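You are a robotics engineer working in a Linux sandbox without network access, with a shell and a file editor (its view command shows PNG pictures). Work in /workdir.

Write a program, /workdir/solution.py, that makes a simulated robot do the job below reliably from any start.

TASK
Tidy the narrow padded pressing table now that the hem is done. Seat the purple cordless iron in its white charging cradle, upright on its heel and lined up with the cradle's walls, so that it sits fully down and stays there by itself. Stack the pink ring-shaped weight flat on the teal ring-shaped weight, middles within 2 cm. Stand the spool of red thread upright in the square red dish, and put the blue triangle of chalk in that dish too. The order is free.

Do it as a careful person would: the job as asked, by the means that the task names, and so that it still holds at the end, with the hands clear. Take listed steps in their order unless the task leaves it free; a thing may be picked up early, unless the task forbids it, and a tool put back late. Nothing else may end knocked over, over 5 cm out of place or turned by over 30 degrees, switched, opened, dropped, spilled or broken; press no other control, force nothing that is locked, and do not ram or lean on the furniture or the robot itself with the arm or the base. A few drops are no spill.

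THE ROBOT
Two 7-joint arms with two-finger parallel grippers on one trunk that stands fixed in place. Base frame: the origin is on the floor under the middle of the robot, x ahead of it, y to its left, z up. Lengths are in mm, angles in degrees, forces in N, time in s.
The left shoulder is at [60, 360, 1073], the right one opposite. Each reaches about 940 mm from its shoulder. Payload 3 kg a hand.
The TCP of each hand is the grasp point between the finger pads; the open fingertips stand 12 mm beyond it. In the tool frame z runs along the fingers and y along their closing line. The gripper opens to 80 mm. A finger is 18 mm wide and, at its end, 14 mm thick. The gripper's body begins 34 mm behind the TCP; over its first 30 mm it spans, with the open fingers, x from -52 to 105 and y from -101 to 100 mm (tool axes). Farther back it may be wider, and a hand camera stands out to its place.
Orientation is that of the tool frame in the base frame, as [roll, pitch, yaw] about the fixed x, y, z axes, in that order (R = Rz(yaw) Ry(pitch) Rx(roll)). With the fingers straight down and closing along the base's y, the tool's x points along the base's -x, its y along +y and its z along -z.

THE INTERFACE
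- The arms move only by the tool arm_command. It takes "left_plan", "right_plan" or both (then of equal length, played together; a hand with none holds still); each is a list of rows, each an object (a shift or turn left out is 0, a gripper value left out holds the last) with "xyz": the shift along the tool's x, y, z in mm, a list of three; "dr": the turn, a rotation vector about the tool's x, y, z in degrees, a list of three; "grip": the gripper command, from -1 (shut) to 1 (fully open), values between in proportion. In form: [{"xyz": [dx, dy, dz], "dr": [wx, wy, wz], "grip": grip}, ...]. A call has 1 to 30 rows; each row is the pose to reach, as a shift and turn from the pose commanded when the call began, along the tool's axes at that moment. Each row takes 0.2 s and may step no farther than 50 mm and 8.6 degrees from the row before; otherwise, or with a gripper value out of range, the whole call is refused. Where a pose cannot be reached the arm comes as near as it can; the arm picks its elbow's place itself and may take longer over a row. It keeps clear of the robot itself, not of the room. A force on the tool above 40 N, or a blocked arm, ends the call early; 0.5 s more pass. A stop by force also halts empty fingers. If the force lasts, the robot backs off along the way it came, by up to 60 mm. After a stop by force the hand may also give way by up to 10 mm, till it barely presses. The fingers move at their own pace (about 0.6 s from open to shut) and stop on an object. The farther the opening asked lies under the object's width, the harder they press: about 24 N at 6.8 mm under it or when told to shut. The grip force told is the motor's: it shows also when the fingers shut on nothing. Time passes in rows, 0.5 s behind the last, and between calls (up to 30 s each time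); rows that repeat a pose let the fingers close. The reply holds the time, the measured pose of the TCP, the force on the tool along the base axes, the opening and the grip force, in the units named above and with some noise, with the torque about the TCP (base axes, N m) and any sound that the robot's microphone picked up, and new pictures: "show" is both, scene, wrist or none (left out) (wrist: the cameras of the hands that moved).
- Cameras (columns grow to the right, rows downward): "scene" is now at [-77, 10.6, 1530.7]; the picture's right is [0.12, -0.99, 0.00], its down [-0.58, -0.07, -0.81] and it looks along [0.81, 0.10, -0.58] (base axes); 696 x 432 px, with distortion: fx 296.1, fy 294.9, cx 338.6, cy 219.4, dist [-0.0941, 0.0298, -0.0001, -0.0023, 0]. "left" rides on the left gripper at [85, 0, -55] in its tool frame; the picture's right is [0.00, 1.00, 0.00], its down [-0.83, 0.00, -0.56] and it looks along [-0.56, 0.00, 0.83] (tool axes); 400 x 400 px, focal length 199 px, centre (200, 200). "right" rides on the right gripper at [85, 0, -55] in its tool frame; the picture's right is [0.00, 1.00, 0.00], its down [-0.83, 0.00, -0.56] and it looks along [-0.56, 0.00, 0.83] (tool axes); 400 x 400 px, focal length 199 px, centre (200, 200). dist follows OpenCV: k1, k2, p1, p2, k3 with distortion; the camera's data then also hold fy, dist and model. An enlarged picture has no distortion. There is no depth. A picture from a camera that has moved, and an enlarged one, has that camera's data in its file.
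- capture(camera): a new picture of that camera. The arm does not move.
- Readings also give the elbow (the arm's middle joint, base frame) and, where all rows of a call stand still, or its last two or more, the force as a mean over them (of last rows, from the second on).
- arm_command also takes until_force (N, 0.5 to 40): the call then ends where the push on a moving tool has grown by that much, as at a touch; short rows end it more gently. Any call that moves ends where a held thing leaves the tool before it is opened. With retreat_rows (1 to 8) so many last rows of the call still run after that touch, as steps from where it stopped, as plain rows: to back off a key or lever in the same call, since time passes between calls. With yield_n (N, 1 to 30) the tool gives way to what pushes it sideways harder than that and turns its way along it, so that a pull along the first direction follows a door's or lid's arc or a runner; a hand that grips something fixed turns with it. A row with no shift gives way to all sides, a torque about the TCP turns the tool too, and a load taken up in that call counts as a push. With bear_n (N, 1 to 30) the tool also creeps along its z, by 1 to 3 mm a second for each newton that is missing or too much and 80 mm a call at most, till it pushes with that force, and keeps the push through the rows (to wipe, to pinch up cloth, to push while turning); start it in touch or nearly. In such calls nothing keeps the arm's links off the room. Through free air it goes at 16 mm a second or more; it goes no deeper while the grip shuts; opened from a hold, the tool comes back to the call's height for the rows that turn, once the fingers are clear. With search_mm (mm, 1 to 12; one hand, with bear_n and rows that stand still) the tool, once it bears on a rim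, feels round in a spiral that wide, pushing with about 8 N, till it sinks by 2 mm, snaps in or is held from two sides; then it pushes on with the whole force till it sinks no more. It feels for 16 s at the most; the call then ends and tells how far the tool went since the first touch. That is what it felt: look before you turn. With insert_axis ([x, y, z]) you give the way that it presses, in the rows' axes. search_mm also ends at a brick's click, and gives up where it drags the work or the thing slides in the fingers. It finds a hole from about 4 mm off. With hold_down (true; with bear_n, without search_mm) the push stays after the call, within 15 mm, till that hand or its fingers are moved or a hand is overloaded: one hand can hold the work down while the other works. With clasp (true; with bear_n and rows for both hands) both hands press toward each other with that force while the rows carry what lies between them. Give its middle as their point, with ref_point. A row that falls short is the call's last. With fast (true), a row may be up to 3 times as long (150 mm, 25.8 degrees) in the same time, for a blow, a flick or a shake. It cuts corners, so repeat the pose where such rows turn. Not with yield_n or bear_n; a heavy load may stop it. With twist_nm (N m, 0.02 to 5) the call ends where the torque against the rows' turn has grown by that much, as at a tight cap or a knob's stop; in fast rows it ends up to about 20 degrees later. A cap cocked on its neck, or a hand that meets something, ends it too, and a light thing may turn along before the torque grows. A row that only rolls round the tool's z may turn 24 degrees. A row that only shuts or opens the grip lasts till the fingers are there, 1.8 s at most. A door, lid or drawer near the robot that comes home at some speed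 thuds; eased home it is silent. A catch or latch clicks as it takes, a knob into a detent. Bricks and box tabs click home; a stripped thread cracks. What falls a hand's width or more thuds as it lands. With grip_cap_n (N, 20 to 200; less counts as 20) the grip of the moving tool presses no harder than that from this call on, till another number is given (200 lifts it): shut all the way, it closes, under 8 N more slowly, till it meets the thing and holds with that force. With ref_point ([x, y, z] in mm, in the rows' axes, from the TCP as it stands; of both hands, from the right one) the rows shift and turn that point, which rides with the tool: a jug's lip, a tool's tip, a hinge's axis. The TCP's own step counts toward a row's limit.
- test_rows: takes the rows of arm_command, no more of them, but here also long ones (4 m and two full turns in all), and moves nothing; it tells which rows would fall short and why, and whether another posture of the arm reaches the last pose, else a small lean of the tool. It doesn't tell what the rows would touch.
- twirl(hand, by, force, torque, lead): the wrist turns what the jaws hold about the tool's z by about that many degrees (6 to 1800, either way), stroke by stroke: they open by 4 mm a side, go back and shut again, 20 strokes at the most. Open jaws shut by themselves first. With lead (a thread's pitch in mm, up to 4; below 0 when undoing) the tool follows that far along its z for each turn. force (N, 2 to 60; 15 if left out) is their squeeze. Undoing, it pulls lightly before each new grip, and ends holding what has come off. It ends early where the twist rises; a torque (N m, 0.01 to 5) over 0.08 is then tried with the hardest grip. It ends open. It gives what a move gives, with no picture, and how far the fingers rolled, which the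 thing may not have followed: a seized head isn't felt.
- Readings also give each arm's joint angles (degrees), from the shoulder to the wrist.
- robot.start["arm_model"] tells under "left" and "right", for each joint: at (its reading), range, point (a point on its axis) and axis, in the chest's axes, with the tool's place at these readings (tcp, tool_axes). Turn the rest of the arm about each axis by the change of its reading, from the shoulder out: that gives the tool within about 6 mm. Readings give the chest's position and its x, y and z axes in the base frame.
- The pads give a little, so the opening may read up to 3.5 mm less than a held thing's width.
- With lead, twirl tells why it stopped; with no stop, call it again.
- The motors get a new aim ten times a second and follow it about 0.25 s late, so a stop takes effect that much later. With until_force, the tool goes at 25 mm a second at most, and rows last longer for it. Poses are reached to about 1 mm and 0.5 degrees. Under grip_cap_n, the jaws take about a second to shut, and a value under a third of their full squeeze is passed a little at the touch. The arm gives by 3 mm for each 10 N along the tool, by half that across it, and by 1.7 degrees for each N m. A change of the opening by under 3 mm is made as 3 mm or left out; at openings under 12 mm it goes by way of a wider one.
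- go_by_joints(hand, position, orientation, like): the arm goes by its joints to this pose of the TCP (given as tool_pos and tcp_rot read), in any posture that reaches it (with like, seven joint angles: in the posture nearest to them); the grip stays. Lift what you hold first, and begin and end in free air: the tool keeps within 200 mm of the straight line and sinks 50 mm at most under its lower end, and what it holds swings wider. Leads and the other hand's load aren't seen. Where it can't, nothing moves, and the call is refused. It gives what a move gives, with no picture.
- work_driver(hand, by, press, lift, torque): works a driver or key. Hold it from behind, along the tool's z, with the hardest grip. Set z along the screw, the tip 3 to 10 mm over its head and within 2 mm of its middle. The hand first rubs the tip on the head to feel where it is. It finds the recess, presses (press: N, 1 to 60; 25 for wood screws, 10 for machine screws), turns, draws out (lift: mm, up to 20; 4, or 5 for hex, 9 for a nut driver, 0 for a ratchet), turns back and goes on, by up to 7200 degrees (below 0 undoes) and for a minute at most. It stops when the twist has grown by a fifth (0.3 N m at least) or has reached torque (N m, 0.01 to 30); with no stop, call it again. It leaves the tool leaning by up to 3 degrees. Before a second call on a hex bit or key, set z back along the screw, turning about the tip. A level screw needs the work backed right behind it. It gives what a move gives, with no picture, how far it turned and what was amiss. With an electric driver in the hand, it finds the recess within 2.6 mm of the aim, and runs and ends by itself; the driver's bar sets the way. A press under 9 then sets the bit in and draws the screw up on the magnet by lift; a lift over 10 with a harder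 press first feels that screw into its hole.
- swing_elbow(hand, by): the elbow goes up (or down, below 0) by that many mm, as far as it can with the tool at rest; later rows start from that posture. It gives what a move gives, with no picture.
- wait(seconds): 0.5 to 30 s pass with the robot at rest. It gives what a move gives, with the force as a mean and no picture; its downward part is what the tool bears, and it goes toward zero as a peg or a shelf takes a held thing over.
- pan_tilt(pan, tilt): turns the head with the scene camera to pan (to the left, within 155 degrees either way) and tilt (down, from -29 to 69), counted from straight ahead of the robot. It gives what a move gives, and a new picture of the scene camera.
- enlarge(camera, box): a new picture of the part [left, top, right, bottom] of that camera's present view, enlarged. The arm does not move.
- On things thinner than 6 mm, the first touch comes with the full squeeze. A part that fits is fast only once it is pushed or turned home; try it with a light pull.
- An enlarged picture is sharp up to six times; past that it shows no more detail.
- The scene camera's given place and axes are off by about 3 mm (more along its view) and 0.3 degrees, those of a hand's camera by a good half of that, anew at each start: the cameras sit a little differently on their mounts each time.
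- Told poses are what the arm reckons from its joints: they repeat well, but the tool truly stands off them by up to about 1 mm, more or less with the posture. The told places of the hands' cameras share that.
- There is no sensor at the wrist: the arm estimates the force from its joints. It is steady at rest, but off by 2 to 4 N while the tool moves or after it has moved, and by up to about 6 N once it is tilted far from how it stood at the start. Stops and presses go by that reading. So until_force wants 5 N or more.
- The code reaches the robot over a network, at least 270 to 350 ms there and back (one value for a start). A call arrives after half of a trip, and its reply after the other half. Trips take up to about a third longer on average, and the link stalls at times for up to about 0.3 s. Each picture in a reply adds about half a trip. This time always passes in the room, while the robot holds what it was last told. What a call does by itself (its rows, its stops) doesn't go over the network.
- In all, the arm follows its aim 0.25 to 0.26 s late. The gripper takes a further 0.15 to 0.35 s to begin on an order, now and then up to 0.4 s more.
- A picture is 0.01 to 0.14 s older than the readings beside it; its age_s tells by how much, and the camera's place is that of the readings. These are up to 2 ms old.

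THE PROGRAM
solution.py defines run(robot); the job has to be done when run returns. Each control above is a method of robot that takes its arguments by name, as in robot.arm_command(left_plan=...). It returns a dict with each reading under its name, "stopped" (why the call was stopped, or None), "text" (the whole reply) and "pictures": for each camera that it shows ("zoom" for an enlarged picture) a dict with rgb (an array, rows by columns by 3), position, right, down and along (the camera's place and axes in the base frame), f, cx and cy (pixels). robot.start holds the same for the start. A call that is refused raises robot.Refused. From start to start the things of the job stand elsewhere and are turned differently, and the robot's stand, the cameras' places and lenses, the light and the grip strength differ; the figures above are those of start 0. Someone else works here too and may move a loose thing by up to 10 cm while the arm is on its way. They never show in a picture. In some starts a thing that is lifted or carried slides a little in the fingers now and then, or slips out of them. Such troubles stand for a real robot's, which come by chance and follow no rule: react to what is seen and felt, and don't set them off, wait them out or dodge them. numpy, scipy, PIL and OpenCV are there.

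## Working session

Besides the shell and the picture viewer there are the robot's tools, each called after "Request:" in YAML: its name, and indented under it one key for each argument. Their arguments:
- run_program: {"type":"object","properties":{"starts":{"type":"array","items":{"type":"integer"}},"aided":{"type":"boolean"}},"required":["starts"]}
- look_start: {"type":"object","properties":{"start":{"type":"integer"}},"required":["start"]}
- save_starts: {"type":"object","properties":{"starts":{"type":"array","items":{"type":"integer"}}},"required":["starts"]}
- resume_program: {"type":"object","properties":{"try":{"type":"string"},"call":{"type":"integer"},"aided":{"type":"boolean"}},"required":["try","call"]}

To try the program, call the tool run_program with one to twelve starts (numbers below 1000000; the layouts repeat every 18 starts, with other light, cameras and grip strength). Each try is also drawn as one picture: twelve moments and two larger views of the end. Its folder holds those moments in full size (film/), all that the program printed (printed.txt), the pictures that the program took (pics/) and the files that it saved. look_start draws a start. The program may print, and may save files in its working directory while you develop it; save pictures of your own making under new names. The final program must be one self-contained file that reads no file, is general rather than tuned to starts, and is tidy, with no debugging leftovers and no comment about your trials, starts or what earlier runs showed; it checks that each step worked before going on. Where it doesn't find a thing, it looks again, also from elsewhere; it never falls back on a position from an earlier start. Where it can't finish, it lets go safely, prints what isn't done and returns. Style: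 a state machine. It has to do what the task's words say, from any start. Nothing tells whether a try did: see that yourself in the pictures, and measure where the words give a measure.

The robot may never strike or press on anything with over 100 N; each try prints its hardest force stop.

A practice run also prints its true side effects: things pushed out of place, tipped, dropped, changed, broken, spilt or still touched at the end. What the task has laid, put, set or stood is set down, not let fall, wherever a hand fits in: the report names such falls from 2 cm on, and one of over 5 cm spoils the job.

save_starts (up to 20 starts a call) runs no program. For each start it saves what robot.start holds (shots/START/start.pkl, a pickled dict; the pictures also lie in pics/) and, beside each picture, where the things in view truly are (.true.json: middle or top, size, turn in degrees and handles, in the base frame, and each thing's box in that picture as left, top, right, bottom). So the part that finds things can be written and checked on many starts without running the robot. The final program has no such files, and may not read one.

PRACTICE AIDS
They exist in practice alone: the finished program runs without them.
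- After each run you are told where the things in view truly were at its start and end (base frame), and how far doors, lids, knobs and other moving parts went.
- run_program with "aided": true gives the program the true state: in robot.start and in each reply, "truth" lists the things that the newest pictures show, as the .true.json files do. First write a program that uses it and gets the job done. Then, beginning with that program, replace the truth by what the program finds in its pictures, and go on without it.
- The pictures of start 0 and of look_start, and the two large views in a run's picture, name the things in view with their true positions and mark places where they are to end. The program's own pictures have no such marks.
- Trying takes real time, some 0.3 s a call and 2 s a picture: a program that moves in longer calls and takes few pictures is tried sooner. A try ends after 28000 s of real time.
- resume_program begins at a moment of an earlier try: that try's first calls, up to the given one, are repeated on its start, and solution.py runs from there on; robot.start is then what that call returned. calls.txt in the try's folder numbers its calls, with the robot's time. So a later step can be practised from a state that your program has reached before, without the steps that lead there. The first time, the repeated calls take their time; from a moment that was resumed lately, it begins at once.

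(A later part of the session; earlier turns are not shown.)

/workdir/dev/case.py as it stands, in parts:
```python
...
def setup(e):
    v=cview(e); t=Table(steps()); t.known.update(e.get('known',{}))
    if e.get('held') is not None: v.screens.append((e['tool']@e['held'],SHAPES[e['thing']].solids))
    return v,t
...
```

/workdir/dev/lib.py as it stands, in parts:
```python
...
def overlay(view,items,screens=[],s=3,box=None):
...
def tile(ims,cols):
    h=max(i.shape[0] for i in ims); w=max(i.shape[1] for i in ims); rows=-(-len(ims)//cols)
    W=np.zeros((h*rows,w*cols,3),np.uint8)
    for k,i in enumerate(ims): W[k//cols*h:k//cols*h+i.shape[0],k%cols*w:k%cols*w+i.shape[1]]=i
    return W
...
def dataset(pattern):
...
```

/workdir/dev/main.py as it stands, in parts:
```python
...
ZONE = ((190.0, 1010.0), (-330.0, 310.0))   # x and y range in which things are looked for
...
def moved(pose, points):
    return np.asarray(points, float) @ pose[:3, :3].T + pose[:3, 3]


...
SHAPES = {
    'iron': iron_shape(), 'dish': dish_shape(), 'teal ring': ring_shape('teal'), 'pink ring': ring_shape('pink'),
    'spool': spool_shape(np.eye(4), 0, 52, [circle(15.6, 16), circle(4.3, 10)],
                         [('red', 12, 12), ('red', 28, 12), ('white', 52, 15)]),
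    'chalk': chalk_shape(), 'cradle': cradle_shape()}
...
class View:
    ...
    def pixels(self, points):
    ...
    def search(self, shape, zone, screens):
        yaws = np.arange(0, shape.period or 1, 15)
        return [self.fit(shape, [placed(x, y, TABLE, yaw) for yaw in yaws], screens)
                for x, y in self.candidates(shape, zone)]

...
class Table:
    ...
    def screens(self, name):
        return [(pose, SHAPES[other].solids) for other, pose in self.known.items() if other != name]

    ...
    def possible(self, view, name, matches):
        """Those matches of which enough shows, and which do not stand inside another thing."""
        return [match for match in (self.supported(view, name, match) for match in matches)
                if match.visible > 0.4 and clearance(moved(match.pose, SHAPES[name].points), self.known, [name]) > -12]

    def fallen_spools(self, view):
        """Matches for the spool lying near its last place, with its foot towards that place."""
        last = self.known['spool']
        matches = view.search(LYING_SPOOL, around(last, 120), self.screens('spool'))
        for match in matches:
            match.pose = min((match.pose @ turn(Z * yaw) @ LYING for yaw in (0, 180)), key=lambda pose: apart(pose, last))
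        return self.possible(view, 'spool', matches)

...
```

Request:
run_program:
  starts: [200,201,202,203,204,205,206,207,208]
  aided: true

```text
start 200: the program ran to its end; ended at 232 s after 114 calls; force stops 0; side effects: none; picture: runs/029_start200/film.png
truly, at the start (base frame, mm): cordless iron middle [566.0, -158.0, 1022.0], turned -95.0 degrees; iron charging base top [775.0, -73.0, 927.0], turned -95.0 degrees; pattern weight middle [609.0, -13.0, 904.0], turned 164.0 degrees; pattern weight middle [435.0, -81.0, 904.0], turned -99.0 degrees; thread spool middle [420.0, -15.0, 923.0], turned -100.0 degrees; red sorting dish middle [310.0, -90.0, 909.0], turned 75.0 degrees; tailors chalk middle [422.0, 47.0, 901.0], turned -104.0 degrees; cordless iron heat dial middle [565.0, -173.0, 982.0], turned to 0.0 degrees (shut 0.0, open 180.0); iron charging base middle [775.0, -73.0, 919.0], turned -95.0 degrees; thimble middle [294.0, -171.0, 909.0], turned -95.0 degrees
truly, at the end (base frame, mm): cordless iron middle [773.0, -77.0, 1052.0], turned -96.0 degrees; iron charging base top [775.0, -73.0, 927.0], turned -95.0 degrees; pattern weight middle [435.0, -80.0, 918.0], turned 158.0 degrees; pattern weight middle [435.0, -81.0, 904.0], turned -99.0 degrees; thread spool middle [286.0, -104.0, 927.0], turned -96.0 degrees; red sorting dish middle [310.0, -90.0, 909.0], turned 75.0 degrees; tailors chalk middle [324.0, -88.0, 905.0], turned -77.0 degrees; thimble middle [294.0, -171.0, 909.0], turned -95.0 degrees
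truly, parts that move: cordless iron heat dial turns from 0 (shut) to 180 (open) degrees: 0 at the start, 0 to 0 on the way, 0 at the end; left leaf's pull-out prop slides from 0 (shut) to 160 (open) mm: 0 at the start, 0 to 0 on the way, 0 at the end; right leaf's pull-out prop slides from 0 (shut) to 160 (open) mm: 0 at the start, 0 to 0 on the way, 0 at the end; treadle top right drawer slides from 0 (shut) to 240 (open) mm: 0 at the start, 0 to 0 on the way, 0 at the end; left table leaf turns from 0 (shut) to 90 (open) degrees: -0 at the start, -0 to -0 on the way, -0 at the end; right table leaf turns from 0 (shut) to 90 (open) degrees: -0 at the start, -0 to -0 on the way, -0 at the end
[0] 
[38] si ap9 rea gr19 ca ca ca ca lo29 rel wi in
  unseen dish grip 52
[64] ap42 rea gr50 ca ca ca ca lo58 rel wi in
  !! wrong dish [-7  8  0 -1] reach 72
  !! wrong dish [-8  8  0 -1] carry 78
[88] ap66 rea gr74 ca ca ca ca lo82 rel wi in
  unseen teal ring grip 100
  unseen teal ring carry 102
[112] ap90 rea gr98 ca ca ca ca lo106 rel wi in
All done.
spool tilt 0 calls 114 time 231.5 cpu 32

start 201: the program ran to its end; ended at 267 s after 128 calls; force stops 0; side effects: none; picture: runs/029_start201/film.png
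truly, at the start (base frame, mm): cordless iron middle [594.0, -89.0, 1022.0], turned -89.0 degrees; iron charging base top [791.0, 19.0, 927.0], turned -89.0 degrees; pattern weight middle [500.0, 85.0, 904.0], turned -25.0 degrees; pattern weight middle [614.0, 31.0, 904.0], turned -178.0 degrees; thread spool middle [433.0, -68.0, 923.0], turned 56.0 degrees; red sorting dish middle [325.0, -29.0, 909.0], turned 101.0 degrees; tailors chalk middle [346.0, 95.0, 901.0], turned -17.0 degrees; cordless iron heat dial middle [594.0, -104.0, 982.0], turned to 0.0 degrees (shut 0.0, open 180.0); door magnet middle [826.0, -432.0, 1240.0], turned -89.0 degrees; thimble middle [325.0, -133.0, 909.0], turned -89.0 degrees; iron charging base middle [791.0, 19.0, 919.0], turned -89.0 degrees
truly, at the end (base frame, mm): cordless iron middle [791.0, 17.0, 1052.0], turned -88.0 degrees; iron charging base top [791.0, 19.0, 927.0], turned -89.0 degrees; pattern weight middle [614.0, 30.0, 918.0], turned -24.0 degrees; pattern weight middle [614.0, 31.0, 904.0], turned -178.0 degrees; thread spool middle [339.0, -7.0, 927.0], turned 61.0 degrees; red sorting dish middle [326.0, -29.0, 909.0], turned 101.0 degrees; tailors chalk middle [314.0, -32.0, 905.0], turned 10.0 degrees; door magnet middle [826.0, -432.0, 1240.0], turned -89.0 degrees; thimble middle [325.0, -133.0, 909.0], turned -89.0 degrees
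truly, parts that move: cordless iron heat dial turns from 0 (shut) to 180 (open) degrees: 0 at the start, 0 to 0 on the way, 0 at the end; left leaf's pull-out prop slides from 0 (shut) to 160 (open) mm: 0 at the start, 0 to 0 on the way, 0 at the end; right leaf's pull-out prop slides from 0 (shut) to 160 (open) mm: 0 at the start, 0 to 0 on the way, 0 at the end; left table leaf turns from 0 (shut) to 90 (open) degrees: -0 at the start, -0 to -0 on the way, -0 at the end; treadle top right drawer slides from 0 (shut) to 240 (open) mm: 0 at the start, 0 to 0 on the way, 0 at the end; right table leaf turns from 0 (shut) to 90 (open) degrees: -0 at the start, -0 to -0 on the way, -0 at the end
[0] 
  !! wrong cradle [-1  8  0  0] inspect 40
[40] si ap9 rea gr19 ca ca ca ca ca lo31 rel wi in
  unseen dish grip 54
[64] ap44 rea gr52 ca ca ca lo58 rel wi in
  stop 77 carry stopped in row 3 (left hand): the held thing left the tool; the comman
carry: the spool is not in the fingers (opening 0 mm)
[80] ap66 rea gr74 ca rec wi in
[104] ap82 rea gr90 ca ca ca ca lo98 rel wi in
[126] ap106 rea gr114 ca ca ca lo120 rel wi in
All done.
spool tilt 0 calls 128 time 266.1 cpu 42

start 202: the program ran to its end; ended at 267 s after 135 calls; force stops 0; side effects: none; picture: runs/029_start202/film.png
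truly, at the start (base frame, mm): cordless iron middle [539.0, -66.0, 1022.0], turned -92.0 degrees; iron charging base top [742.0, 31.0, 927.0], turned -92.0 degrees; pattern weight middle [464.0, 93.0, 904.0], turned 82.0 degrees; pattern weight middle [596.0, 108.0, 904.0], turned 127.0 degrees; thread spool middle [459.0, -84.0, 923.0], turned -150.0 degrees; red sorting dish middle [301.0, 5.0, 909.0], turned -92.0 degrees; tailors chalk middle [282.0, 99.0, 901.0], turned -116.0 degrees; cordless iron heat dial middle [538.0, -80.0, 982.0], turned to 0.0 degrees (shut 0.0, open 180.0); iron charging base middle [742.0, 31.0, 919.0], turned -92.0 degrees; thimble middle [268.0, -94.0, 909.0], turned -92.0 degrees
truly, at the end (base frame, mm): cordless iron middle [740.0, 29.0, 1052.0], turned -93.0 degrees; iron charging base top [742.0, 31.0, 927.0], turned -92.0 degrees; pattern weight middle [596.0, 107.0, 918.0], turned 82.0 degrees; pattern weight middle [596.0, 108.0, 904.0], turned 127.0 degrees; thread spool middle [281.0, -13.0, 927.0], turned -152.0 degrees; red sorting dish middle [301.0, 5.0, 909.0], turned -92.0 degrees; tailors chalk middle [311.0, 4.0, 905.0], turned 180.0 degrees; door magnet middle [751.0, -421.0, 1240.0], turned -92.0 degrees
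truly, parts that move: cordless iron heat dial turns from 0 (shut) to 180 (open) degrees: 0 at the start, 0 to 0 on the way, 0 at the end; left leaf's pull-out prop slides from 0 (shut) to 160 (open) mm: 0 at the start, 0 to 0 on the way, 0 at the end; right leaf's pull-out prop slides from 0 (shut) to 160 (open) mm: 0 at the start, 0 to 0 on the way, 0 at the end; right table leaf turns from 0 (shut) to 90 (open) degrees: -0 at the start, -0 to -0 on the way, -0 at the end; left table leaf turns from 0 (shut) to 90 (open) degrees: -0 at the start, -0 to -0 on the way, -0 at the end; treadle top right drawer slides from 0 (shut) to 240 (open) mm: 0 at the start, 0 to 0 on the way, 0 at the end
[0] 
  ## in hand iron [-4.  2. -0.] tilt 5 w 56 carry 25
  ## in hand iron [-3.  2. -0.] tilt 5 w 56 carry 26
  !! hold iron [ 1 -1 -2] tilt 1/5 carry 26
  ## in hand iron [-4.  2.  0.] tilt 5 w 56 carry 28
  ## in hand iron [-4.  2. -0.] tilt 5 w 56 carry 31
  ## in hand iron [-3.  2. -0.] tilt 0 w 56 carry 34
  ## in hand iron [-4.  2. -0.] tilt 0 w 56 carry 37
  ## in hand iron [-4.  2. -1.] tilt 0 w 56 lower 41
[48] si ap9 rea gr19 ca ca ca ca ca ca lo38 rel wi in
  stop 63 carry stopped in row 3 (right hand): the held thing left the tool; the comma
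carry: the chalk is not in the fingers (opening 27 mm)
[66] ap52 rea gr60 ca rec wi in
[88] ap68 rea gr76 ca ca ca lo82 rel wi in
  unseen dish grip 100
  unseen dish carry 102
[112] ap90 rea gr98 ca ca ca ca lo106 rel wi in
[133] ap114 rea gr121 ca ca ca lo127 rel wi in
All done.
spool tilt 0 calls 135 time 266.7 cpu 38

start 203: the program ran to its end; ended at 604 s after 270 calls; force stops 0; side effects: none; picture: runs/029_start203/film.png
truly, at the start (base frame, mm): cordless iron middle [606.0, -5.0, 1022.0], turned -87.0 degrees; iron charging base top [799.0, 110.0, 927.0], turned -87.0 degrees; pattern weight middle [452.0, 153.0, 904.0], turned -160.0 degrees; pattern weight middle [665.0, 119.0, 904.0], turned 146.0 degrees; thread spool middle [503.0, -43.0, 923.0], turned 55.0 degrees; red sorting dish middle [408.0, 26.0, 909.0], turned 87.0 degrees; tailors chalk middle [346.0, 123.0, 901.0], turned -26.0 degrees; cordless iron heat dial middle [607.0, -20.0, 982.0], turned to 0.0 degrees (shut 0.0, open 180.0); thimble middle [339.0, -58.0, 909.0], turned -87.0 degrees; iron charging base middle [799.0, 110.0, 919.0], turned -87.0 degrees
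truly, at the end (base frame, mm): cordless iron middle [797.0, 108.0, 1052.0], turned -89.0 degrees; iron charging base top [799.0, 110.0, 927.0], turned -87.0 degrees; pattern weight middle [664.0, 120.0, 918.0], turned -180.0 degrees; pattern weight middle [665.0, 119.0, 904.0], turned 146.0 degrees; thread spool middle [422.0, 43.0, 927.0], turned -80.0 degrees; red sorting dish middle [405.0, 27.0, 909.0], turned 80.0 degrees; tailors chalk middle [394.0, 21.0, 905.0], turned -8.0 degrees; door magnet middle [850.0, -340.0, 1240.0], turned -87.0 degrees
truly, parts that move: cordless iron heat dial turns from 0 (shut) to 180 (open) degrees: 0 at the start, 0 to 0 on the way, 0 at the end; left leaf's pull-out prop slides from 0 (shut) to 160 (open) mm: 0 at the start, 0 to 0 on the way, 0 at the end; right leaf's pull-out prop slides from 0 (shut) to 160 (open) mm: 0 at the start, 0 to 0 on the way, 0 at the end; right table leaf turns from 0 (shut) to 90 (open) degrees: -0 at the start, -0 to -0 on the way, -0 at the end; left locker left door turns from 0 (shut) to 100 (open) degrees: 0 at the start, 0 to 0 on the way, 0 at the end; left table leaf turns from 0 (shut) to 90 (open) degrees: -0 at the start, -0 to -0 on the way, -0 at the end; treadle top right drawer slides from 0 (shut) to 240 (open) mm: 0 at the start, 0 to 0 on the way, 0 at the end
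9.0] 80.0 tilt 13 in lower
  ## moved chalk [392.0, 22.0, 951.0] -8.0 -> [393.0, 23.0, 917.0] -8.0 tilt 13 in lower
  !! hold spool [ 4 -2 -3] tilt 90/90 lower 170
  ## moved dish [405.0, 32.0, 919.0] 80.0 -> [404.0, 31.0, 953.0] 81.0 tilt 13 in lower
  ## moved chalk [393.0, 23.0, 917.0] -8.0 -> [392.0, 22.0, 951.0] -8.0 tilt 13 in lower
  !! hold spool [ 4 -2 -2] tilt 90/90 lower 172
  !! wrong dish [ 19  -5 -44  -1] lower 172
  ## moved dish [404.0, 31.0, 953.0] 81.0 -> [405.0, 32.0, 919.0] 80.0 tilt 13 in lower
  ## moved chalk [392.0, 22.0, 951.0] -8.0 -> [394.0, 23.0, 917.0] -8.0 tilt 13 in lower
  !! hold spool [ 4 -2 -3] tilt 90/90 lower 175
  ## moved dish [405.0, 32.0, 919.0] 80.0 -> [403.0, 31.0, 952.0] 81.0 tilt 13 in lower
  ## moved chalk [394.0, 23.0, 917.0] -8.0 -> [392.0, 22.0, 950.0] -8.0 tilt 13 in lower
  !! wrong dish [ 18  -8 -43  -1] lower 177
  ## moved dish [403.0, 31.0, 952.0] 81.0 -> [404.0, 31.0, 920.0] 80.0 tilt 13 in lower
  ## moved chalk [392.0, 22.0, 950.0] -8.0 -> [393.0, 22.0, 918.0] -8.0 tilt 13 in lower
  !! hold spool [ 4 -1 -3] tilt 90/90 lower 180
lower: the spool does not go down in its place
  stop 182 recover stopped in row 18 (right hand): the force on the tool changed by as mu
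  ## moved dish [404.0, 31.0, 920.0] 80.0 -> [404.0, 28.0, 909.0] 80.0 tilt 0 in inspect
  ## moved chalk [393.0, 22.0, 918.0] -8.0 -> [393.0, 22.0, 905.0] -8.0 tilt 0 in inspect
  !! wrong spool [ 0 -3 11  0] inspect 185
[185] ap104 ap107 ap110 rea gr117 ca ca ca ca ca ca ca ca ca ca ca ca ca ca ca ca ca ca ca ca ca rec ca ca lo162 ca lo167 ca lo172 ca lo177 rec rel wi in
  !! wrong spool [-3 -4 11  0] approach 190
  !! wrong spool [-3 -7 11  0] reach 193
  stop 194 reach stopped in row 11 (left hand): the force on the tool changed by as muc
  unseen spool reach 195
  !! wrong spool [ 0 -5 11  0] approach 198
  !! wrong spool [-2 -7 11  0] reach 201
  unseen spool reach 203
  !! hold spool [ 4  0 -4] tilt 90/90 grip 205
  !! hold spool [-4 -1  4] tilt 90/90 carry 207
  !! hold spool [-4  0  4] tilt 91/90 carry 211
[221] ap187 rea ap196 rea gr203 ca ca ca ca ca ca lo215 rel wi in
  !! hold spool [ 1  0 -4] tilt 78/90 grip 232
  !! hold spool [ 0  1 -2] tilt 4/12 carry 236
  !! hold spool [ 0  0 -3] tilt 0/8 carry 238
  !! hold spool [ 0  0 -1] tilt 0/8 lower 241
[244] ap223 rea gr230 ca ca ca ca lo238 rel wi in
  unseen teal ring grip 256
[268] ap246 rea gr254 ca ca ca ca lo262 rel wi in
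All done.
spool tilt 0 calls 270 time 603.3 cpu 128

start 204: the program ran to its end; ended at 374 s after 189 calls; force stops 0; side effects: none; picture: runs/029_start204/film.png
truly, at the start (base frame, mm): cordless iron middle [551.0, -21.0, 1022.0], turned -87.0 degrees; iron charging base top [746.0, 91.0, 927.0], turned -87.0 degrees; pattern weight middle [430.0, 152.0, 904.0], turned -153.0 degrees; pattern weight middle [616.0, 90.0, 904.0], turned 36.0 degrees; thread spool middle [471.0, 39.0, 923.0], turned -76.0 degrees; red sorting dish middle [289.0, 23.0, 909.0], turned 68.0 degrees; tailors chalk middle [270.0, 151.0, 901.0], turned -144.0 degrees; cordless iron heat dial middle [552.0, -36.0, 982.0], turned to 0.0 degrees (shut 0.0, open 180.0); door magnet middle [790.0, -359.0, 1240.0], turned -87.0 degrees; iron charging base middle [746.0, 91.0, 919.0], turned -87.0 degrees; thimble middle [283.0, -70.0, 909.0], turned -87.0 degrees
truly, at the end (base frame, mm): cordless iron middle [747.0, 87.0, 1052.0], turned -88.0 degrees; iron charging base top [746.0, 91.0, 927.0], turned -87.0 degrees; pattern weight middle [616.0, 90.0, 918.0], turned -158.0 degrees; pattern weight middle [616.0, 90.0, 904.0], turned 36.0 degrees; thread spool middle [272.0, 6.0, 927.0], turned -36.0 degrees; red sorting dish middle [289.0, 23.0, 909.0], turned 68.0 degrees; tailors chalk middle [300.0, 18.0, 905.0], turned 159.0 degrees; door magnet middle [790.0, -359.0, 1240.0], turned -87.0 degrees
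truly, parts that move: cordless iron heat dial turns from 0 (shut) to 180 (open) degrees: 0 at the start, 0 to 0 on the way, 0 at the end; left leaf's pull-out prop slides from 0 (shut) to 160 (open) mm: 0 at the start, 0 to 0 on the way, 0 at the end; right leaf's pull-out prop slides from 0 (shut) to 160 (open) mm: 0 at the start, 0 to 0 on the way, 0 at the end; right table leaf turns from 0 (shut) to 90 (open) degrees: -0 at the start, -0 to -0 on the way, -0 at the end; left locker left door turns from 0 (shut) to 100 (open) degrees: 0 at the start, 0 to 0 on the way, 0 at the end; left table leaf turns from 0 (shut) to 90 (open) degrees: -0 at the start, -0 to -0 on the way, -0 at the end; treadle top right drawer slides from 0 (shut) to 240 (open) mm: 0 at the start, 0 to 0 on the way, 0 at the end
[0] 
[38] si ap9 rea gr19 ca ca ca ca lo29 rel wi in
  ## moved chalk [270.0, 151.0, 901.0] -144.0 -> [291.0, 129.0, 901.0] -142.0 tilt 0 in reach
[70] ap42 rea ap49 rea gr56 ca ca ca ca lo64 rel wi in
  unseen dish grip 82
  unseen dish carry 84
  stop 85 carry stopped in row 9 (right hand): the held thing left the tool; the comma
carry: the spool is not in the fingers (opening 0 mm)
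  ## moved spool [472.0, 39.0, 967.0] -75.0 -> [375.0, -15.0, 910.0] -5.0 tilt 90 in recover
[88] ap72 rea gr80 ca ca rec wi in
  unseen dish carry 104
  unseen dish carry 106
  unseen dish carry 108
  unseen dish carry 110
  unseen dish inspect 116
[116] ap90 rea gr98 ca ca ca ca ca ca lo110 rel wi in
  unseen dish grip 128
  unseen dish carry 130
  unseen dish carry 132
  unseen dish inspect 138
[138] ap118 rea gr126 ca ca ca lo132 rel wi in
  unseen dish grip 149
  !! hold spool [0 0 4] tilt 105/90 carry 151
  !! hold spool [-1 -1  4] tilt 43/29 carry 153
  !! hold spool [3 0 0] tilt 0/15 carry 155
  !! hold spool [ 6  0 -2] tilt 15/15 lower 160
[163] ap140 rea gr147 ca ca ca ca ca lo157 rel wi in
  unseen teal ring grip 175
  unseen teal ring carry 179
[187] ap165 rea gr173 ca ca ca ca lo181 rel wi in
All done.
spool tilt 0 calls 189 time 373.7 cpu 55

start 205: the program ran to its end; ended at 245 s after 119 calls; force stops 0; side effects: none; picture: runs/029_start205/film.png
truly, at the start (base frame, mm): cordless iron middle [546.0, -78.0, 1022.0], turned -87.0 degrees; iron charging base top [740.0, 35.0, 927.0], turned -87.0 degrees; pattern weight middle [410.0, -17.0, 904.0], turned -25.0 degrees; pattern weight middle [599.0, 101.0, 904.0], turned -43.0 degrees; thread spool middle [448.0, -126.0, 923.0], turned -170.0 degrees; red sorting dish middle [289.0, -22.0, 909.0], turned 28.0 degrees; tailors chalk middle [264.0, 72.0, 901.0], turned -178.0 degrees; cordless iron heat dial middle [546.0, -93.0, 982.0], turned to 0.0 degrees (shut 0.0, open 180.0); thimble middle [278.0, -129.0, 909.0], turned -87.0 degrees; iron charging base middle [740.0, 35.0, 919.0], turned -87.0 degrees
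truly, at the end (base frame, mm): cordless iron middle [736.0, 31.0, 1052.0], turned -90.0 degrees; iron charging base top [740.0, 35.0, 927.0], turned -87.0 degrees; pattern weight middle [599.0, 100.0, 918.0], turned -46.0 degrees; pattern weight middle [599.0, 101.0, 904.0], turned -43.0 degrees; thread spool middle [297.0, 2.0, 927.0], turned -172.0 degrees; red sorting dish middle [290.0, -22.0, 909.0], turned 28.0 degrees; tailors chalk middle [278.0, -35.0, 905.0], turned 147.0 degrees; door magnet middle [786.0, -415.0, 1240.0], turned -87.0 degrees; thimble middle [278.0, -129.0, 909.0], turned -87.0 degrees
truly, parts that move: cordless iron heat dial turns from 0 (shut) to 180 (open) degrees: 0 at the start, 0 to 0 on the way, 0 at the end; left leaf's pull-out prop slides from 0 (shut) to 160 (open) mm: 0 at the start, 0 to 0 on the way, 0 at the end; right leaf's pull-out prop slides from 0 (shut) to 160 (open) mm: 0 at the start, 0 to 0 on the way, 0 at the end; left table leaf turns from 0 (shut) to 90 (open) degrees: -0 at the start, -0 to -0 on the way, -0 at the end; treadle top right drawer slides from 0 (shut) to 240 (open) mm: 0 at the start, 0 to 0 on the way, 0 at the end
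[0] 
  ## in hand iron [-4.  3. -0.] tilt 6 w 56 carry 25
  ## in hand iron [-4.  3. -1.] tilt 6 w 56 carry 28
  ## in hand iron [-4.  3.  0.] tilt 3 w 56 carry 31
  ## in hand iron [-5.  2.  0.] tilt 2 w 56 carry 32
  ## in hand iron [-4.  3. -1.] tilt 0 w 56 carry 34
  ## in hand iron [-4.  3. -0.] tilt 1 w 56 lower 38
[45] si ap9 rea gr19 ca ca ca ca ca lo35 rel wi in
[69] ap49 rea gr57 ca ca ca lo63 rel wi in
  unseen dish grip 81
  unseen dish carry 83
[93] ap71 rea gr79 ca ca ca ca lo87 rel wi in
  unseen teal ring grip 105
[117] ap95 rea gr103 ca ca ca ca lo111 rel wi in
All done.
spool tilt 0 calls 119 time 244.7 cpu 38

start 206: the program ran to its end; ended at 223 s after 109 calls; force stops 0; side effects: none; picture: runs/029_start206/film.png
truly, at the start (base frame, mm): cordless iron middle [577.0, -24.0, 1022.0], turned -87.0 degrees; iron charging base top [772.0, 89.0, 927.0], turned -87.0 degrees; pattern weight middle [408.0, 135.0, 904.0], turned 90.0 degrees; pattern weight middle [618.0, 118.0, 904.0], turned 62.0 degrees; thread spool middle [458.0, 17.0, 923.0], turned 16.0 degrees; red sorting dish middle [334.0, 28.0, 909.0], turned -87.0 degrees; tailors chalk middle [328.0, 140.0, 901.0], turned -99.0 degrees; cordless iron heat dial middle [578.0, -39.0, 982.0], turned to 0.0 degrees (shut 0.0, open 180.0); thimble middle [309.0, -74.0, 909.0], turned -87.0 degrees; door magnet middle [817.0, -361.0, 1240.0], turned -87.0 degrees; iron charging base middle [772.0, 89.0, 919.0], turned -87.0 degrees
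truly, at the end (base frame, mm): cordless iron middle [771.0, 87.0, 1052.0], turned -87.0 degrees; iron charging base top [772.0, 89.0, 927.0], turned -87.0 degrees; pattern weight middle [619.0, 120.0, 918.0], turned 80.0 degrees; pattern weight middle [618.0, 118.0, 904.0], turned 62.0 degrees; thread spool middle [351.0, 46.0, 927.0], turned 17.0 degrees; red sorting dish middle [335.0, 28.0, 909.0], turned -87.0 degrees; tailors chalk middle [326.0, 21.0, 905.0], turned -117.0 degrees; door magnet middle [817.0, -361.0, 1240.0], turned -87.0 degrees
truly, parts that move: cordless iron heat dial turns from 0 (shut) to 180 (open) degrees: 0 at the start, 0 to 0 on the way, 0 at the end; left leaf's pull-out prop slides from 0 (shut) to 160 (open) mm: 0 at the start, 0 to 0 on the way, 0 at the end; right leaf's pull-out prop slides from 0 (shut) to 160 (open) mm: 0 at the start, 0 to 0 on the way, 0 at the end; left table leaf turns from 0 (shut) to 90 (open) degrees: -0 at the start, -0 to -0 on the way, -0 at the end; treadle top right drawer slides from 0 (shut) to 240 (open) mm: 0 at the start, 0 to 0 on the way, 0 at the end; right table leaf turns from 0 (shut) to 90 (open) degrees: -0 at the start, -0 to -0 on the way, -0 at the end
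[0] 
  !! hold iron [-3  0 -4] tilt 2/0 carry 25
[38] si ap9 rea gr19 ca ca ca ca lo29 rel wi in
[62] ap42 rea gr50 ca ca ca lo56 rel wi in
[84] ap64 rea gr72 ca ca ca lo78 rel wi in
  unseen teal ring grip 95
  unseen teal ring carry 99
[107] ap86 rea gr93 ca ca ca ca lo101 rel wi in
All done.
spool tilt 0 calls 109 time 222.2 cpu 31

start 207: the program ran to its end; ended at 271 s after 134 calls; force stops 0; side effects: none; picture: runs/029_start207/film.png
truly, at the start (base frame, mm): cordless iron middle [605.0, -37.0, 1022.0], turned -86.0 degrees; iron charging base top [797.0, 81.0, 927.0], turned -86.0 degrees; pattern weight middle [484.0, 48.0, 904.0], turned 58.0 degrees; pattern weight middle [653.0, 75.0, 904.0], turned -101.0 degrees; thread spool middle [420.0, -88.0, 923.0], turned 169.0 degrees; red sorting dish middle [361.0, 7.0, 909.0], turned -86.0 degrees; tailors chalk middle [392.0, 137.0, 901.0], turned 97.0 degrees; cordless iron heat dial middle [606.0, -52.0, 982.0], turned to 0.0 degrees (shut 0.0, open 180.0); thimble middle [339.0, -95.0, 909.0], turned -86.0 degrees
truly, at the end (base frame, mm): cordless iron middle [798.0, 77.0, 1052.0], turned -86.0 degrees; iron charging base top [797.0, 81.0, 927.0], turned -86.0 degrees; pattern weight middle [654.0, 75.0, 918.0], turned 58.0 degrees; pattern weight middle [653.0, 75.0, 904.0], turned -101.0 degrees; thread spool middle [380.0, 28.0, 927.0], turned 174.0 degrees; red sorting dish middle [361.0, 8.0, 909.0], turned -86.0 degrees; tailors chalk middle [347.0, 3.0, 905.0], turned 123.0 degrees; door magnet middle [855.0, -368.0, 1240.0], turned -86.0 degrees; thimble middle [339.0, -95.0, 909.0], turned -86.0 degrees
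truly, parts that move: cordless iron heat dial turns from 0 (shut) to 180 (open) degrees: 0 at the start, 0 to 0 on the way, 0 at the end; left leaf's pull-out prop slides from 0 (shut) to 160 (open) mm: 0 at the start, 0 to 0 on the way, 0 at the end; right leaf's pull-out prop slides from 0 (shut) to 160 (open) mm: 0 at the start, 0 to 0 on the way, 0 at the end; left table leaf turns from 0 (shut) to 90 (open) degrees: -0 at the start, -0 to -0 on the way, -0 at the end; right table leaf turns from 0 (shut) to 90 (open) degrees: -0 at the start, -0 to -0 on the way, -0 at the end; treadle top right drawer slides from 0 (shut) to 240 (open) mm: 0 at the start, 0 to 0 on the way, 0 at the end
[0] 
  ## in hand iron [0. 0. 3.] tilt 1 w 54 carry 27
[38] si ap9 rea gr19 ca ca ca ca lo29 rel wi in
[64] ap42 rea gr50 ca ca ca ca lo58 rel wi in
[86] ap66 rea gr74 ca ca ca lo80 rel wi in
  unseen teal ring grip 98
carry: the pink ring is not in the fingers (opening 55 mm)
  stop 101 withdraw stopped in row 1 (left hand): the held thing left the tool; the comman
withdraw: stopped in row 1 (left hand): the held thing left the tool; the commanded pose is now the measured one
[104] ap88 rea gr96 ca rec wi rec wi in
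  ## moved pink ring [484.0, 49.0, 904.0] 55.0 -> [581.0, 31.0, 904.0] 57.0 tilt 0 in reach
[132] ap106 rea ap113 rea gr120 ca ca ca lo126 rel wi in
All done.
spool tilt 0 calls 134 time 270.5 cpu 41

start 208: the program ran to its end; ended at 239 s after 117 calls; force stops 0; side effects: none; picture: runs/029_start208/film.png
truly, at the start (base frame, mm): cordless iron middle [588.0, -18.0, 1022.0], turned -85.0 degrees; iron charging base top [779.0, 102.0, 927.0], turned -85.0 degrees; pattern weight middle [457.0, 115.0, 904.0], turned -85.0 degrees; pattern weight middle [548.0, 94.0, 904.0], turned 166.0 degrees; thread spool middle [462.0, 30.0, 923.0], turned -33.0 degrees; red sorting dish middle [344.0, 26.0, 909.0], turned -85.0 degrees; tailors chalk middle [354.0, 148.0, 901.0], turned 23.0 degrees; cordless iron heat dial middle [589.0, -32.0, 982.0], turned to 0.0 degrees (shut 0.0, open 180.0); thimble middle [322.0, -77.0, 909.0], turned -85.0 degrees; iron charging base middle [779.0, 102.0, 919.0], turned -85.0 degrees
truly, at the end (base frame, mm): cordless iron middle [776.0, 98.0, 1052.0], turned -87.0 degrees; iron charging base top [779.0, 102.0, 927.0], turned -85.0 degrees; pattern weight middle [548.0, 94.0, 918.0], turned -85.0 degrees; pattern weight middle [548.0, 94.0, 904.0], turned 166.0 degrees; thread spool middle [325.0, 7.0, 927.0], turned -29.0 degrees; red sorting dish middle [344.0, 26.0, 909.0], turned -85.0 degrees; tailors chalk middle [357.0, 30.0, 905.0], turned -55.0 degrees; door magnet middle [839.0, -347.0, 1240.0], turned -85.0 degrees
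truly, parts that move: cordless iron heat dial turns from 0 (shut) to 180 (open) degrees: 0 at the start, 0 to 0 on the way, 0 at the end; left leaf's pull-out prop slides from 0 (shut) to 160 (open) mm: 0 at the start, 0 to 0 on the way, 0 at the end; right leaf's pull-out prop slides from 0 (shut) to 160 (open) mm: 0 at the start, 0 to 0 on the way, 0 at the end; left table leaf turns from 0 (shut) to 90 (open) degrees: -0 at the start, -0 to -0 on the way, -0 at the end; treadle top right drawer slides from 0 (shut) to 240 (open) mm: 0 at the start, 0 to 0 on the way, 0 at the end; right table leaf turns from 0 (shut) to 90 (open) degrees: -0 at the start, -0 to -0 on the way, -0 at the end
[0] 
[38] si ap9 rea gr19 ca ca ca ca lo29 rel wi in
  ## moved chalk [354.0, 148.0, 901.0] 23.0 -> [341.0, 120.0, 901.0] 24.0 tilt 0 in reach
[70] ap42 rea ap49 rea gr56 ca ca ca ca lo64 rel wi in
[94] ap72 rea gr80 ca ca ca ca lo88 rel wi in
[115] ap96 rea gr103 ca ca ca lo109 rel wi in
All done.
spool tilt 0 calls 117 time 238.5 cpu 37
```

```bash
cd /workdir; head -60 runs/029_start203/printed.txt | cut -c1-160; grep -nE "^(9[0-9]|1[0-3][0-9]) " runs/029_start203/forces.txt | cut -c1-170
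```

```text
[0] 
  ## in hand iron [-3.  3. -0.] tilt 6 w 56 carry 25
  ## in hand iron [-3.  3.  0.] tilt 2 w 56 carry 31
  ## in hand iron [-3.  2. -0.] tilt 1 w 56 carry 34
  ## in hand iron [-3.  3.  1.] tilt 1 w 56 lower 38
[45] si ap9 rea gr19 ca ca ca ca ca lo35 rel wi in
[69] ap49 rea gr57 ca ca ca lo63 rel wi in
  stop 84 carry stopped in row 8 (right hand): the held thing left the tool; the comma
carry: the spool is not in the fingers (opening 0 mm)
  ## moved spool [502.0, -44.0, 967.0] 61.0 -> [424.0, 53.0, 917.0] 87.0 tilt 90 in recover
  !! wrong spool [-40 -58   0   0] inspect 87
[87] ap71 rea gr79 ca ca rec wi in
  unseen spool survey 90
  unseen spool survey 91
  unseen spool survey 92
  unseen spool survey 94
  unseen spool survey 96
  unseen spool survey 98
  unseen spool survey 101
  !! wrong spool [ 112 -160   -4    0] survey 103
  !! wrong spool [  3 -52   0   0] approach 107
  ## moved dish [407.0, 26.0, 909.0] 87.0 -> [405.0, 31.0, 910.0] 81.0 tilt 0 in grip
  !! hold spool [-4 -1  5] tilt 90/90 grip 119
  ## moved dish [405.0, 31.0, 910.0] 81.0 -> [405.0, 31.0, 951.0] 80.0 tilt 0 in carry
  ## moved chalk [394.0, 23.0, 905.0] -8.0 -> [394.0, 23.0, 946.0] -8.0 tilt 0 in carry
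  !! hold spool [-5 -2  5] tilt 90/90 carry 121
  !! wrong dish [ 12 -12 -42   1] carry 121
  ## moved dish [405.0, 31.0, 951.0] 80.0 -> [526.0, -5.0, 952.0] 67.0 tilt 2 in carry
  ## moved chalk [394.0, 23.0, 946.0] -8.0 -> [513.0, -12.0, 948.0] -21.0 tilt 2 in carry
  !! wrong dish [ 11 116 -43   5] carry 123
  ## moved dish [526.0, -5.0, 952.0] 67.0 -> [584.0, -23.0, 952.0] 60.0 tilt 3 in carry
  ## moved chalk [513.0, -12.0, 948.0] -21.0 -> [570.0, -28.0, 948.0] -28.0 tilt 3 in carry
  !! wrong dish [  9 -19 -43   2] carry 125
  ## moved dish [584.0, -23.0, 952.0] 60.0 -> [467.0, 40.0, 952.0] 52.0 tilt 3 in carry
  ## moved chalk [570.0, -28.0, 948.0] -28.0 -> [453.0, 37.0, 948.0] -36.0 tilt 3 in carry
  !! wrong chalk [  0  25 -47  -2] carry 127
  !! wrong dish [ 27 -16 -43   0] carry 127
  ## moved dish [467.0, 40.0, 952.0] 52.0 -> [353.0, 106.0, 952.0] 44.0 tilt 3 in carry
  ## moved chalk [453.0, 37.0, 948.0] -36.0 -> [339.0, 105.0, 949.0] -44.0 tilt 3 in carry
  !! hold spool [ 4 -2 -3] tilt 90/90 carry 129
  !! wrong dish [  9 -11 -43   0] carry 129
  !! wrong chalk [-30  28 -48  -1] carry 129
  ## moved dish [353.0, 106.0, 952.0] 44.0 -> [441.0, 18.0, 953.0] 21.0 tilt 3 in carry
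  ## moved chalk [339.0, 105.0, 949.0] -44.0 -> [427.0, 23.0, 949.0] -67.0 tilt 3 in carry
  !! hold spool [ 3 -2 -4] tilt 90/89 carry 131
  !! wrong dish [  9 -19 -44   0] carry 131
  ## moved dish [441.0, 18.0, 953.0] 21.0 -> [347.0, 103.0, 952.0] 38.0 tilt 3 in carry
  ## moved chalk [427.0, 23.0, 949.0] -67.0 -> [333.0, 104.0, 948.0] -50.0 tilt 3 in carry
  !! wrong chalk [-29  28 -47  -1] carry 133
  !! wrong dish [  9 -12 -43   0] carry 133
  ## moved dish [347.0, 103.0, 952.0] 38.0 -> [438.0, 17.0, 952.0] 19.0 tilt 3 in carry
  ## moved chalk [333.0, 104.0, 948.0] -50.0 -> [425.0, 22.0, 948.0] -69.0 tilt 3 in carry
  !! hold spool [ 3 -2 -3] tilt 90/90 carry 135
  !! wrong dish [  9 -20 -43   0] carry 135
  ## moved dish [438.0, 17.0, 952.0] 19.0 -> [347.0, 103.0, 952.0] 38.0 tilt 3 in carry
  ## moved chalk [425.0, 22.0, 948.0] -69.0 -> [333.0, 104.0, 948.0] -51.0 tilt 3 in carry
  !! hold spool [ 4 -1 -3] tilt 90/90 carry 137
  !! wrong dish [ 24  -9 -43  -1] carry 137
  ## moved dish [347.0, 103.0, 952.0] 38.0 -> [439.0, 17.0, 952.0] 19.0 tilt 3 in carry
  ## moved chalk [333.0, 104.0, 948.0] -51.0 -> [425.0, 22.0, 948.0] -69.0 tilt 3 in carry
50:93 survey arm_command [430.5, -359.8, 1249.9] [-180.0, 0.3, 179.9] [-0.2, 0.5, 0.0] [0.11, 0.05, -0.07] 0.0 29.5 None
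51:95 survey arm_command [430.4, -359.8, 1250.1] [-180.0, 0.3, 179.9] [-0.5, 0.0, 0.0] [0.21, -0.1, 0.0] 0.0 29.8 None
52:97 survey arm_command [430.4, -359.7, 1250.0] [-180.0, 0.3, 179.9] [0.1, -0.5, -0.2] [0.24, -0.07, 0.02] 0.0 29.5 None
53:99 survey arm_command [430.5, -359.7, 1250.0] [-180.0, 0.3, 179.9] [-0.3, -0.3, 0.6] [0.18, -0.15, -0.03] 0.0 29.3 None
54:100 survey arm_command [398.9, -67.1, 1235.1] [-179.8, -0.3, -179.9] [0.5, -0.3, 0.3] [0.22, -0.23, -0.02] 0.0 29.7 None
55:102 survey arm_command [600.1, -69.6, 1234.9] [179.8, 0.0, -179.9] [-0.3, -0.9, -0.4] [0.22, -0.06, -0.03] 0.0 30.1 None
56:104 survey arm_command [429.8, -359.5, 1250.0] [180.0, 0.2, 179.7] [-0.8, 0.4, -0.1] [0.21, 0.03, -0.11] 0.0 29.7 None
57:105 approach arm_command [533.8, -107.5, 1021.4] [-179.8, -0.3, -175.5] [0.1, 0.2, -0.4] [0.05, -0.18, 0.2] 0.0 28.7 None
58:106 approach arm_command [533.9, -107.5, 1021.5] [-179.9, -0.3, -175.5] [0.1, 0.2, -0.4] [0.06, -0.18, 0.19] 59.6 0.1 None
59:108 approach arm_command [435.0, -50.1, 1000.7] [-153.2, -23.7, -100.9] [1.5, -2.2, -0.4] [0.41, 0.1, -0.02] 59.6 0.0 None
60:109 approach arm_command [336.5, 7.1, 980.4] [179.9, -52.2, -3.5] [1.5, -2.0, 1.9] [0.4, 0.27, 0.07] 59.6 0.1 None
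61:111 approach arm_command [423.2, 52.3, 1026.1] [179.8, -0.1, -93.4] [-0.6, -1.1, -1.1] [0.17, -0.21, -0.09] 59.6 0.1 None
62:113 reach arm_command [424.9, 47.5, 1025.6] [179.8, 0.2, -95.1] [-0.4, 0.5, -0.2] [-0.04, 0.02, -0.13] 59.6 0.1 None
63:114 reach arm_command [425.6, 47.4, 966.4] [-179.8, 0.2, -95.1] [0.1, 0.3, 0.0] [0.16, -0.09, 0.06] 59.6 0.0 None
64:116 reach arm_command [424.9, 46.5, 925.4] [179.9, -0.1, -99.5] [0.1, 0.3, 0.5] [0.13, -0.01, 0.02] 59.6 0.2 None
65:118 grip arm_command [425.3, 46.3, 925.7] [180.0, 0.0, -99.5] [-0.3, 0.1, 0.7] [0.13, -0.12, 0.02] 54.6 37.9 None
66:120 carry arm_command [425.1, 46.4, 966.8] [179.9, 0.0, -99.5] [-0.4, -0.2, -2.8] [0.2, -0.2, -0.23] 54.6 37.9 None
67:122 carry arm_command [549.1, 4.7, 966.9] [179.9, -2.0, -112.8] [0.2, -0.3, -1.9] [0.01, -0.09, -0.08] 54.6 38.0 None
68:124 carry arm_command [608.6, -15.7, 966.6] [-179.9, -3.2, -119.7] [-0.6, 0.1, -1.3] [0.07, -0.08, -0.03] 54.6 37.6 None
69:126 carry arm_command [492.1, 44.1, 966.9] [-179.7, -2.9, -128.0] [1.0, 0.0, -2.2] [0.12, -0.1, -0.02] 54.6 38.0 None
70:128 carry arm_command [378.7, 106.4, 967.3] [179.8, -3.4, -136.1] [1.2, 0.1, -1.6] [0.25, 0.02, -0.11] 54.6 38.2 None
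71:130 carry arm_command [465.1, 8.1, 967.5] [179.6, -3.2, -158.9] [-0.2, -0.3, -1.8] [0.07, 0.01, -0.06] 54.6 38.1 None
72:132 carry arm_command [372.4, 101.7, 967.0] [-179.7, -3.2, -141.7] [0.2, 0.6, -2.2] [0.18, -0.18, 0.07] 54.6 38.3 None
73:134 carry arm_command [462.0, 6.0, 966.8] [180.0, -3.4, -160.7] [-0.9, 0.3, -1.9] [0.06, -0.08, 0.02] 54.6 38.0 None
74:136 carry arm_command [372.7, 100.9, 966.3] [179.9, -3.2, -142.2] [0.2, -0.9, -0.4] [0.36, -0.18, -0.04] 54.6 38.0 None
75:138 carry arm_command [462.6, 6.6, 967.4] [-179.8, -3.3, -160.5] [-0.5, 0.7, -1.8] [0.02, -0.09, -0.07] 54.6 37.6 None
```

View /workdir/runs/029_start203/film.png

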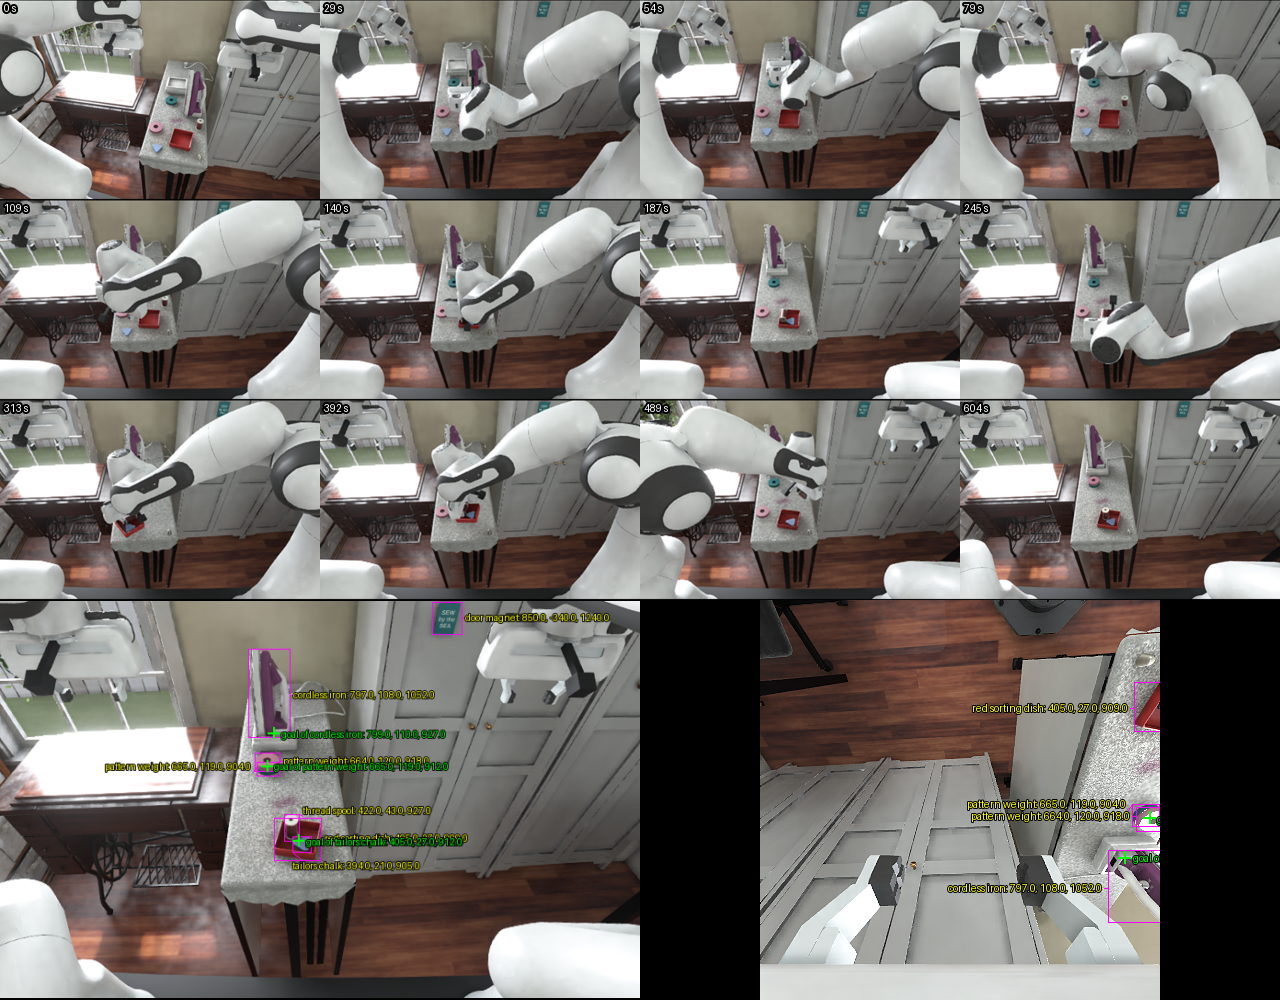

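```bash
cd /workdir; export OMP_NUM_THREADS=1; grep -h " grip " runs/029_start20[34]/forces.txt runs/026*/forces.txt | awk '{print $(NF-2)}' | sort -n | tr '\n' ' '; cat > dev/lying.py <<'E'
__name__='x'
exec(open('/workdir/dev/case.py').read())
ims=[]
for e in dataset(sys.argv[1]):
    if str(e['call']) not in sys.argv[2:]: continue
    v,t=setup(e); c=np.array(e['raw']['spool']['centre']); scr=t.screens('spool'); S=SHAPES['spool']
    f=lambda m:'%.2f v%.2f %s'%(m.score,m.visible,(moved(m.pose,Z*26)-c).round(0))
    up=t.possible(v,'spool',v.search(S,ZONE,scr)); ly=t.fallen_spools(v)
    print(e['call'],e['state'],'last',(t.known['spool'][:3,3]-c).round(),'UP',[f(m) for m in up if m.score>.15],'LY',[f(m) for m in ly if m.score>.1])
    px=v.pixels(c+np.array([[x,y,0] for x in(-90,90) for y in(-90,90)])); box=np.r_[px.min(0),px.max(0)].clip(0)
    items=[(S,max(x,key=lambda m:m.score).pose,col) for x,col in((up,(0,255,255)),(ly,(0,255,0))) if x]
    im=overlay(v,items,scr,2,box)
    if im.size: ims.append(cv2.resize(im,None,fx=420/max(im.shape),fy=420/max(im.shape)))
cv2.imwrite('/tmp/m.png',tile(ims,4))
E
python3 dev/lying.py 029_start203 85 87 90 91 94 96 101 103 107 110 112 115
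```

```text
27.2 28.5 28.7 29.9 30.0 30.2 30.2 30.2 30.2 30.3 30.4 30.4 30.5 30.8 36.3 36.4 36.4 36.7 37.1 37.1 37.4 37.5 51.0 51.5 51.6 51.6 51.8 51.8 51.9 53.8 54.0 54.0 54.0 54.0 54.0 54.1 54.6 54.6 54.6 56.7 56.8 56.8 56.8 56.8 56.9 56.9 57.0 57.0 57.0 57.0 57.0 57.1 57.1 59.9 63.7 85 recover last [ -1.  -4. -20.] UP ['0.21 v0.87 [-44. -68.   6.]', '0.21 v0.74 [-19. -63.  10.]', '0.22 v0.78 [ 13. -11.  10.]'] LY ['0.23 v0.91 [-39. -58.  -0.]', '0.31 v1.00 [-47.  -8.  -0.]', '0.25 v0.99 [-41.   6.  -0.]']
87 inspect last [ -1.  -4. -20.] UP ['0.21 v0.92 [-44. -70.  10.]', '0.19 v0.89 [-15. 130.   6.]'] LY ['0.25 v1.00 [-49.  -4.  -0.]', '0.22 v0.96 [-38. -58.  -0.]', '0.29 v0.99 [-46.   5.  -0.]']
90 survey last [-14. -60.  -0.] UP ['0.32 v0.77 [-49.   1.  10.]', '0.27 v1.00 [ 13. -57.  10.]'] LY ['0.26 v0.97 [-42.   5.  -0.]', '0.19 v0.87 [-62.  -6.  -4.]', '0.25 v0.96 [-47. -40.  -0.]', '0.17 v0.96 [-33. -81.  -0.]']
91 survey last [-14. -60.  -0.] UP ['0.22 v1.00 [322. 166.   6.]', '0.25 v1.00 [319. 173.   6.]', '0.17 v0.61 [394. 268.   6.]'] LY []
94 survey last [-14. -60.  -0.] UP [] LY ['0.23 v0.97 [-38. -58.  -0.]', '0.26 v1.00 [  -1. -149.   -4.]', '0.22 v0.96 [-48.  -5.  -0.]', '0.17 v0.98 [-38. -58.  -0.]']
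96 survey last [-14. -60.  -0.] UP ['0.27 v1.00 [401. 169.   6.]'] LY ['0.28 v1.00 [  98. -145.   -4.]']
101 survey last [-14. -60.  -0.] UP ['0.21 v1.00 [  87. -149.    6.]'] LY ['0.24 v1.00 [  82. -139.   -4.]', '0.19 v0.90 [-38. -61.  -0.]', '0.24 v1.00 [ 105. -142.   -4.]']
103 survey last [-14. -60.  -0.] UP ['0.28 v1.00 [151. 158.   6.]', '0.29 v1.00 [ 287. -138.    6.]'] LY ['0.32 v0.83 [  70. -162.   -4.]', '0.38 v1.00 [ 112. -160.   -4.]']
107 approach last [ 110. -134.   -4.] UP ['0.27 v1.00 [ 117. -170.    6.]', '0.28 v1.00 [ 117. -170.    6.]'] LY ['0.19 v1.00 [ 110. -164.   -4.]', '0.56 v0.53 [  3. -52.  -0.]', '0.43 v0.56 [  2. -67.  -0.]', '0.35 v0.81 [   9. -187.   -4.]']
110 approach last [ 29. -53.  -0.] UP ['0.21 v0.49 [-135.    8.    6.]', '0.22 v1.00 [ 13. -57.  10.]'] LY ['0.21 v1.00 [-38. -68.  -0.]', '0.27 v0.65 [-50.   6.  -0.]', '0.40 v0.97 [-2. -7. -0.]']
112 approach last [25. -2. -0.] UP ['0.25 v1.00 [ 9.  2. 10.]'] LY ['0.31 v0.94 [  9. -50.  -0.]', '0.36 v0.98 [ 1. -6. -0.]']
115 reach last [27. -8. -0.] UP ['0.22 v0.80 [-54. -54.  10.]', '0.21 v0.75 [-55. -28.  10.]', '0.22 v0.80 [-54. -54.  10.]', '0.22 v0.80 [-43.   4.  10.]'] LY ['0.38 v0.97 [ 1. -6. -0.]', '0.23 v0.87 [-49.  18.  -0.]', '0.38 v0.99 [  8. -51.  -0.]']
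```

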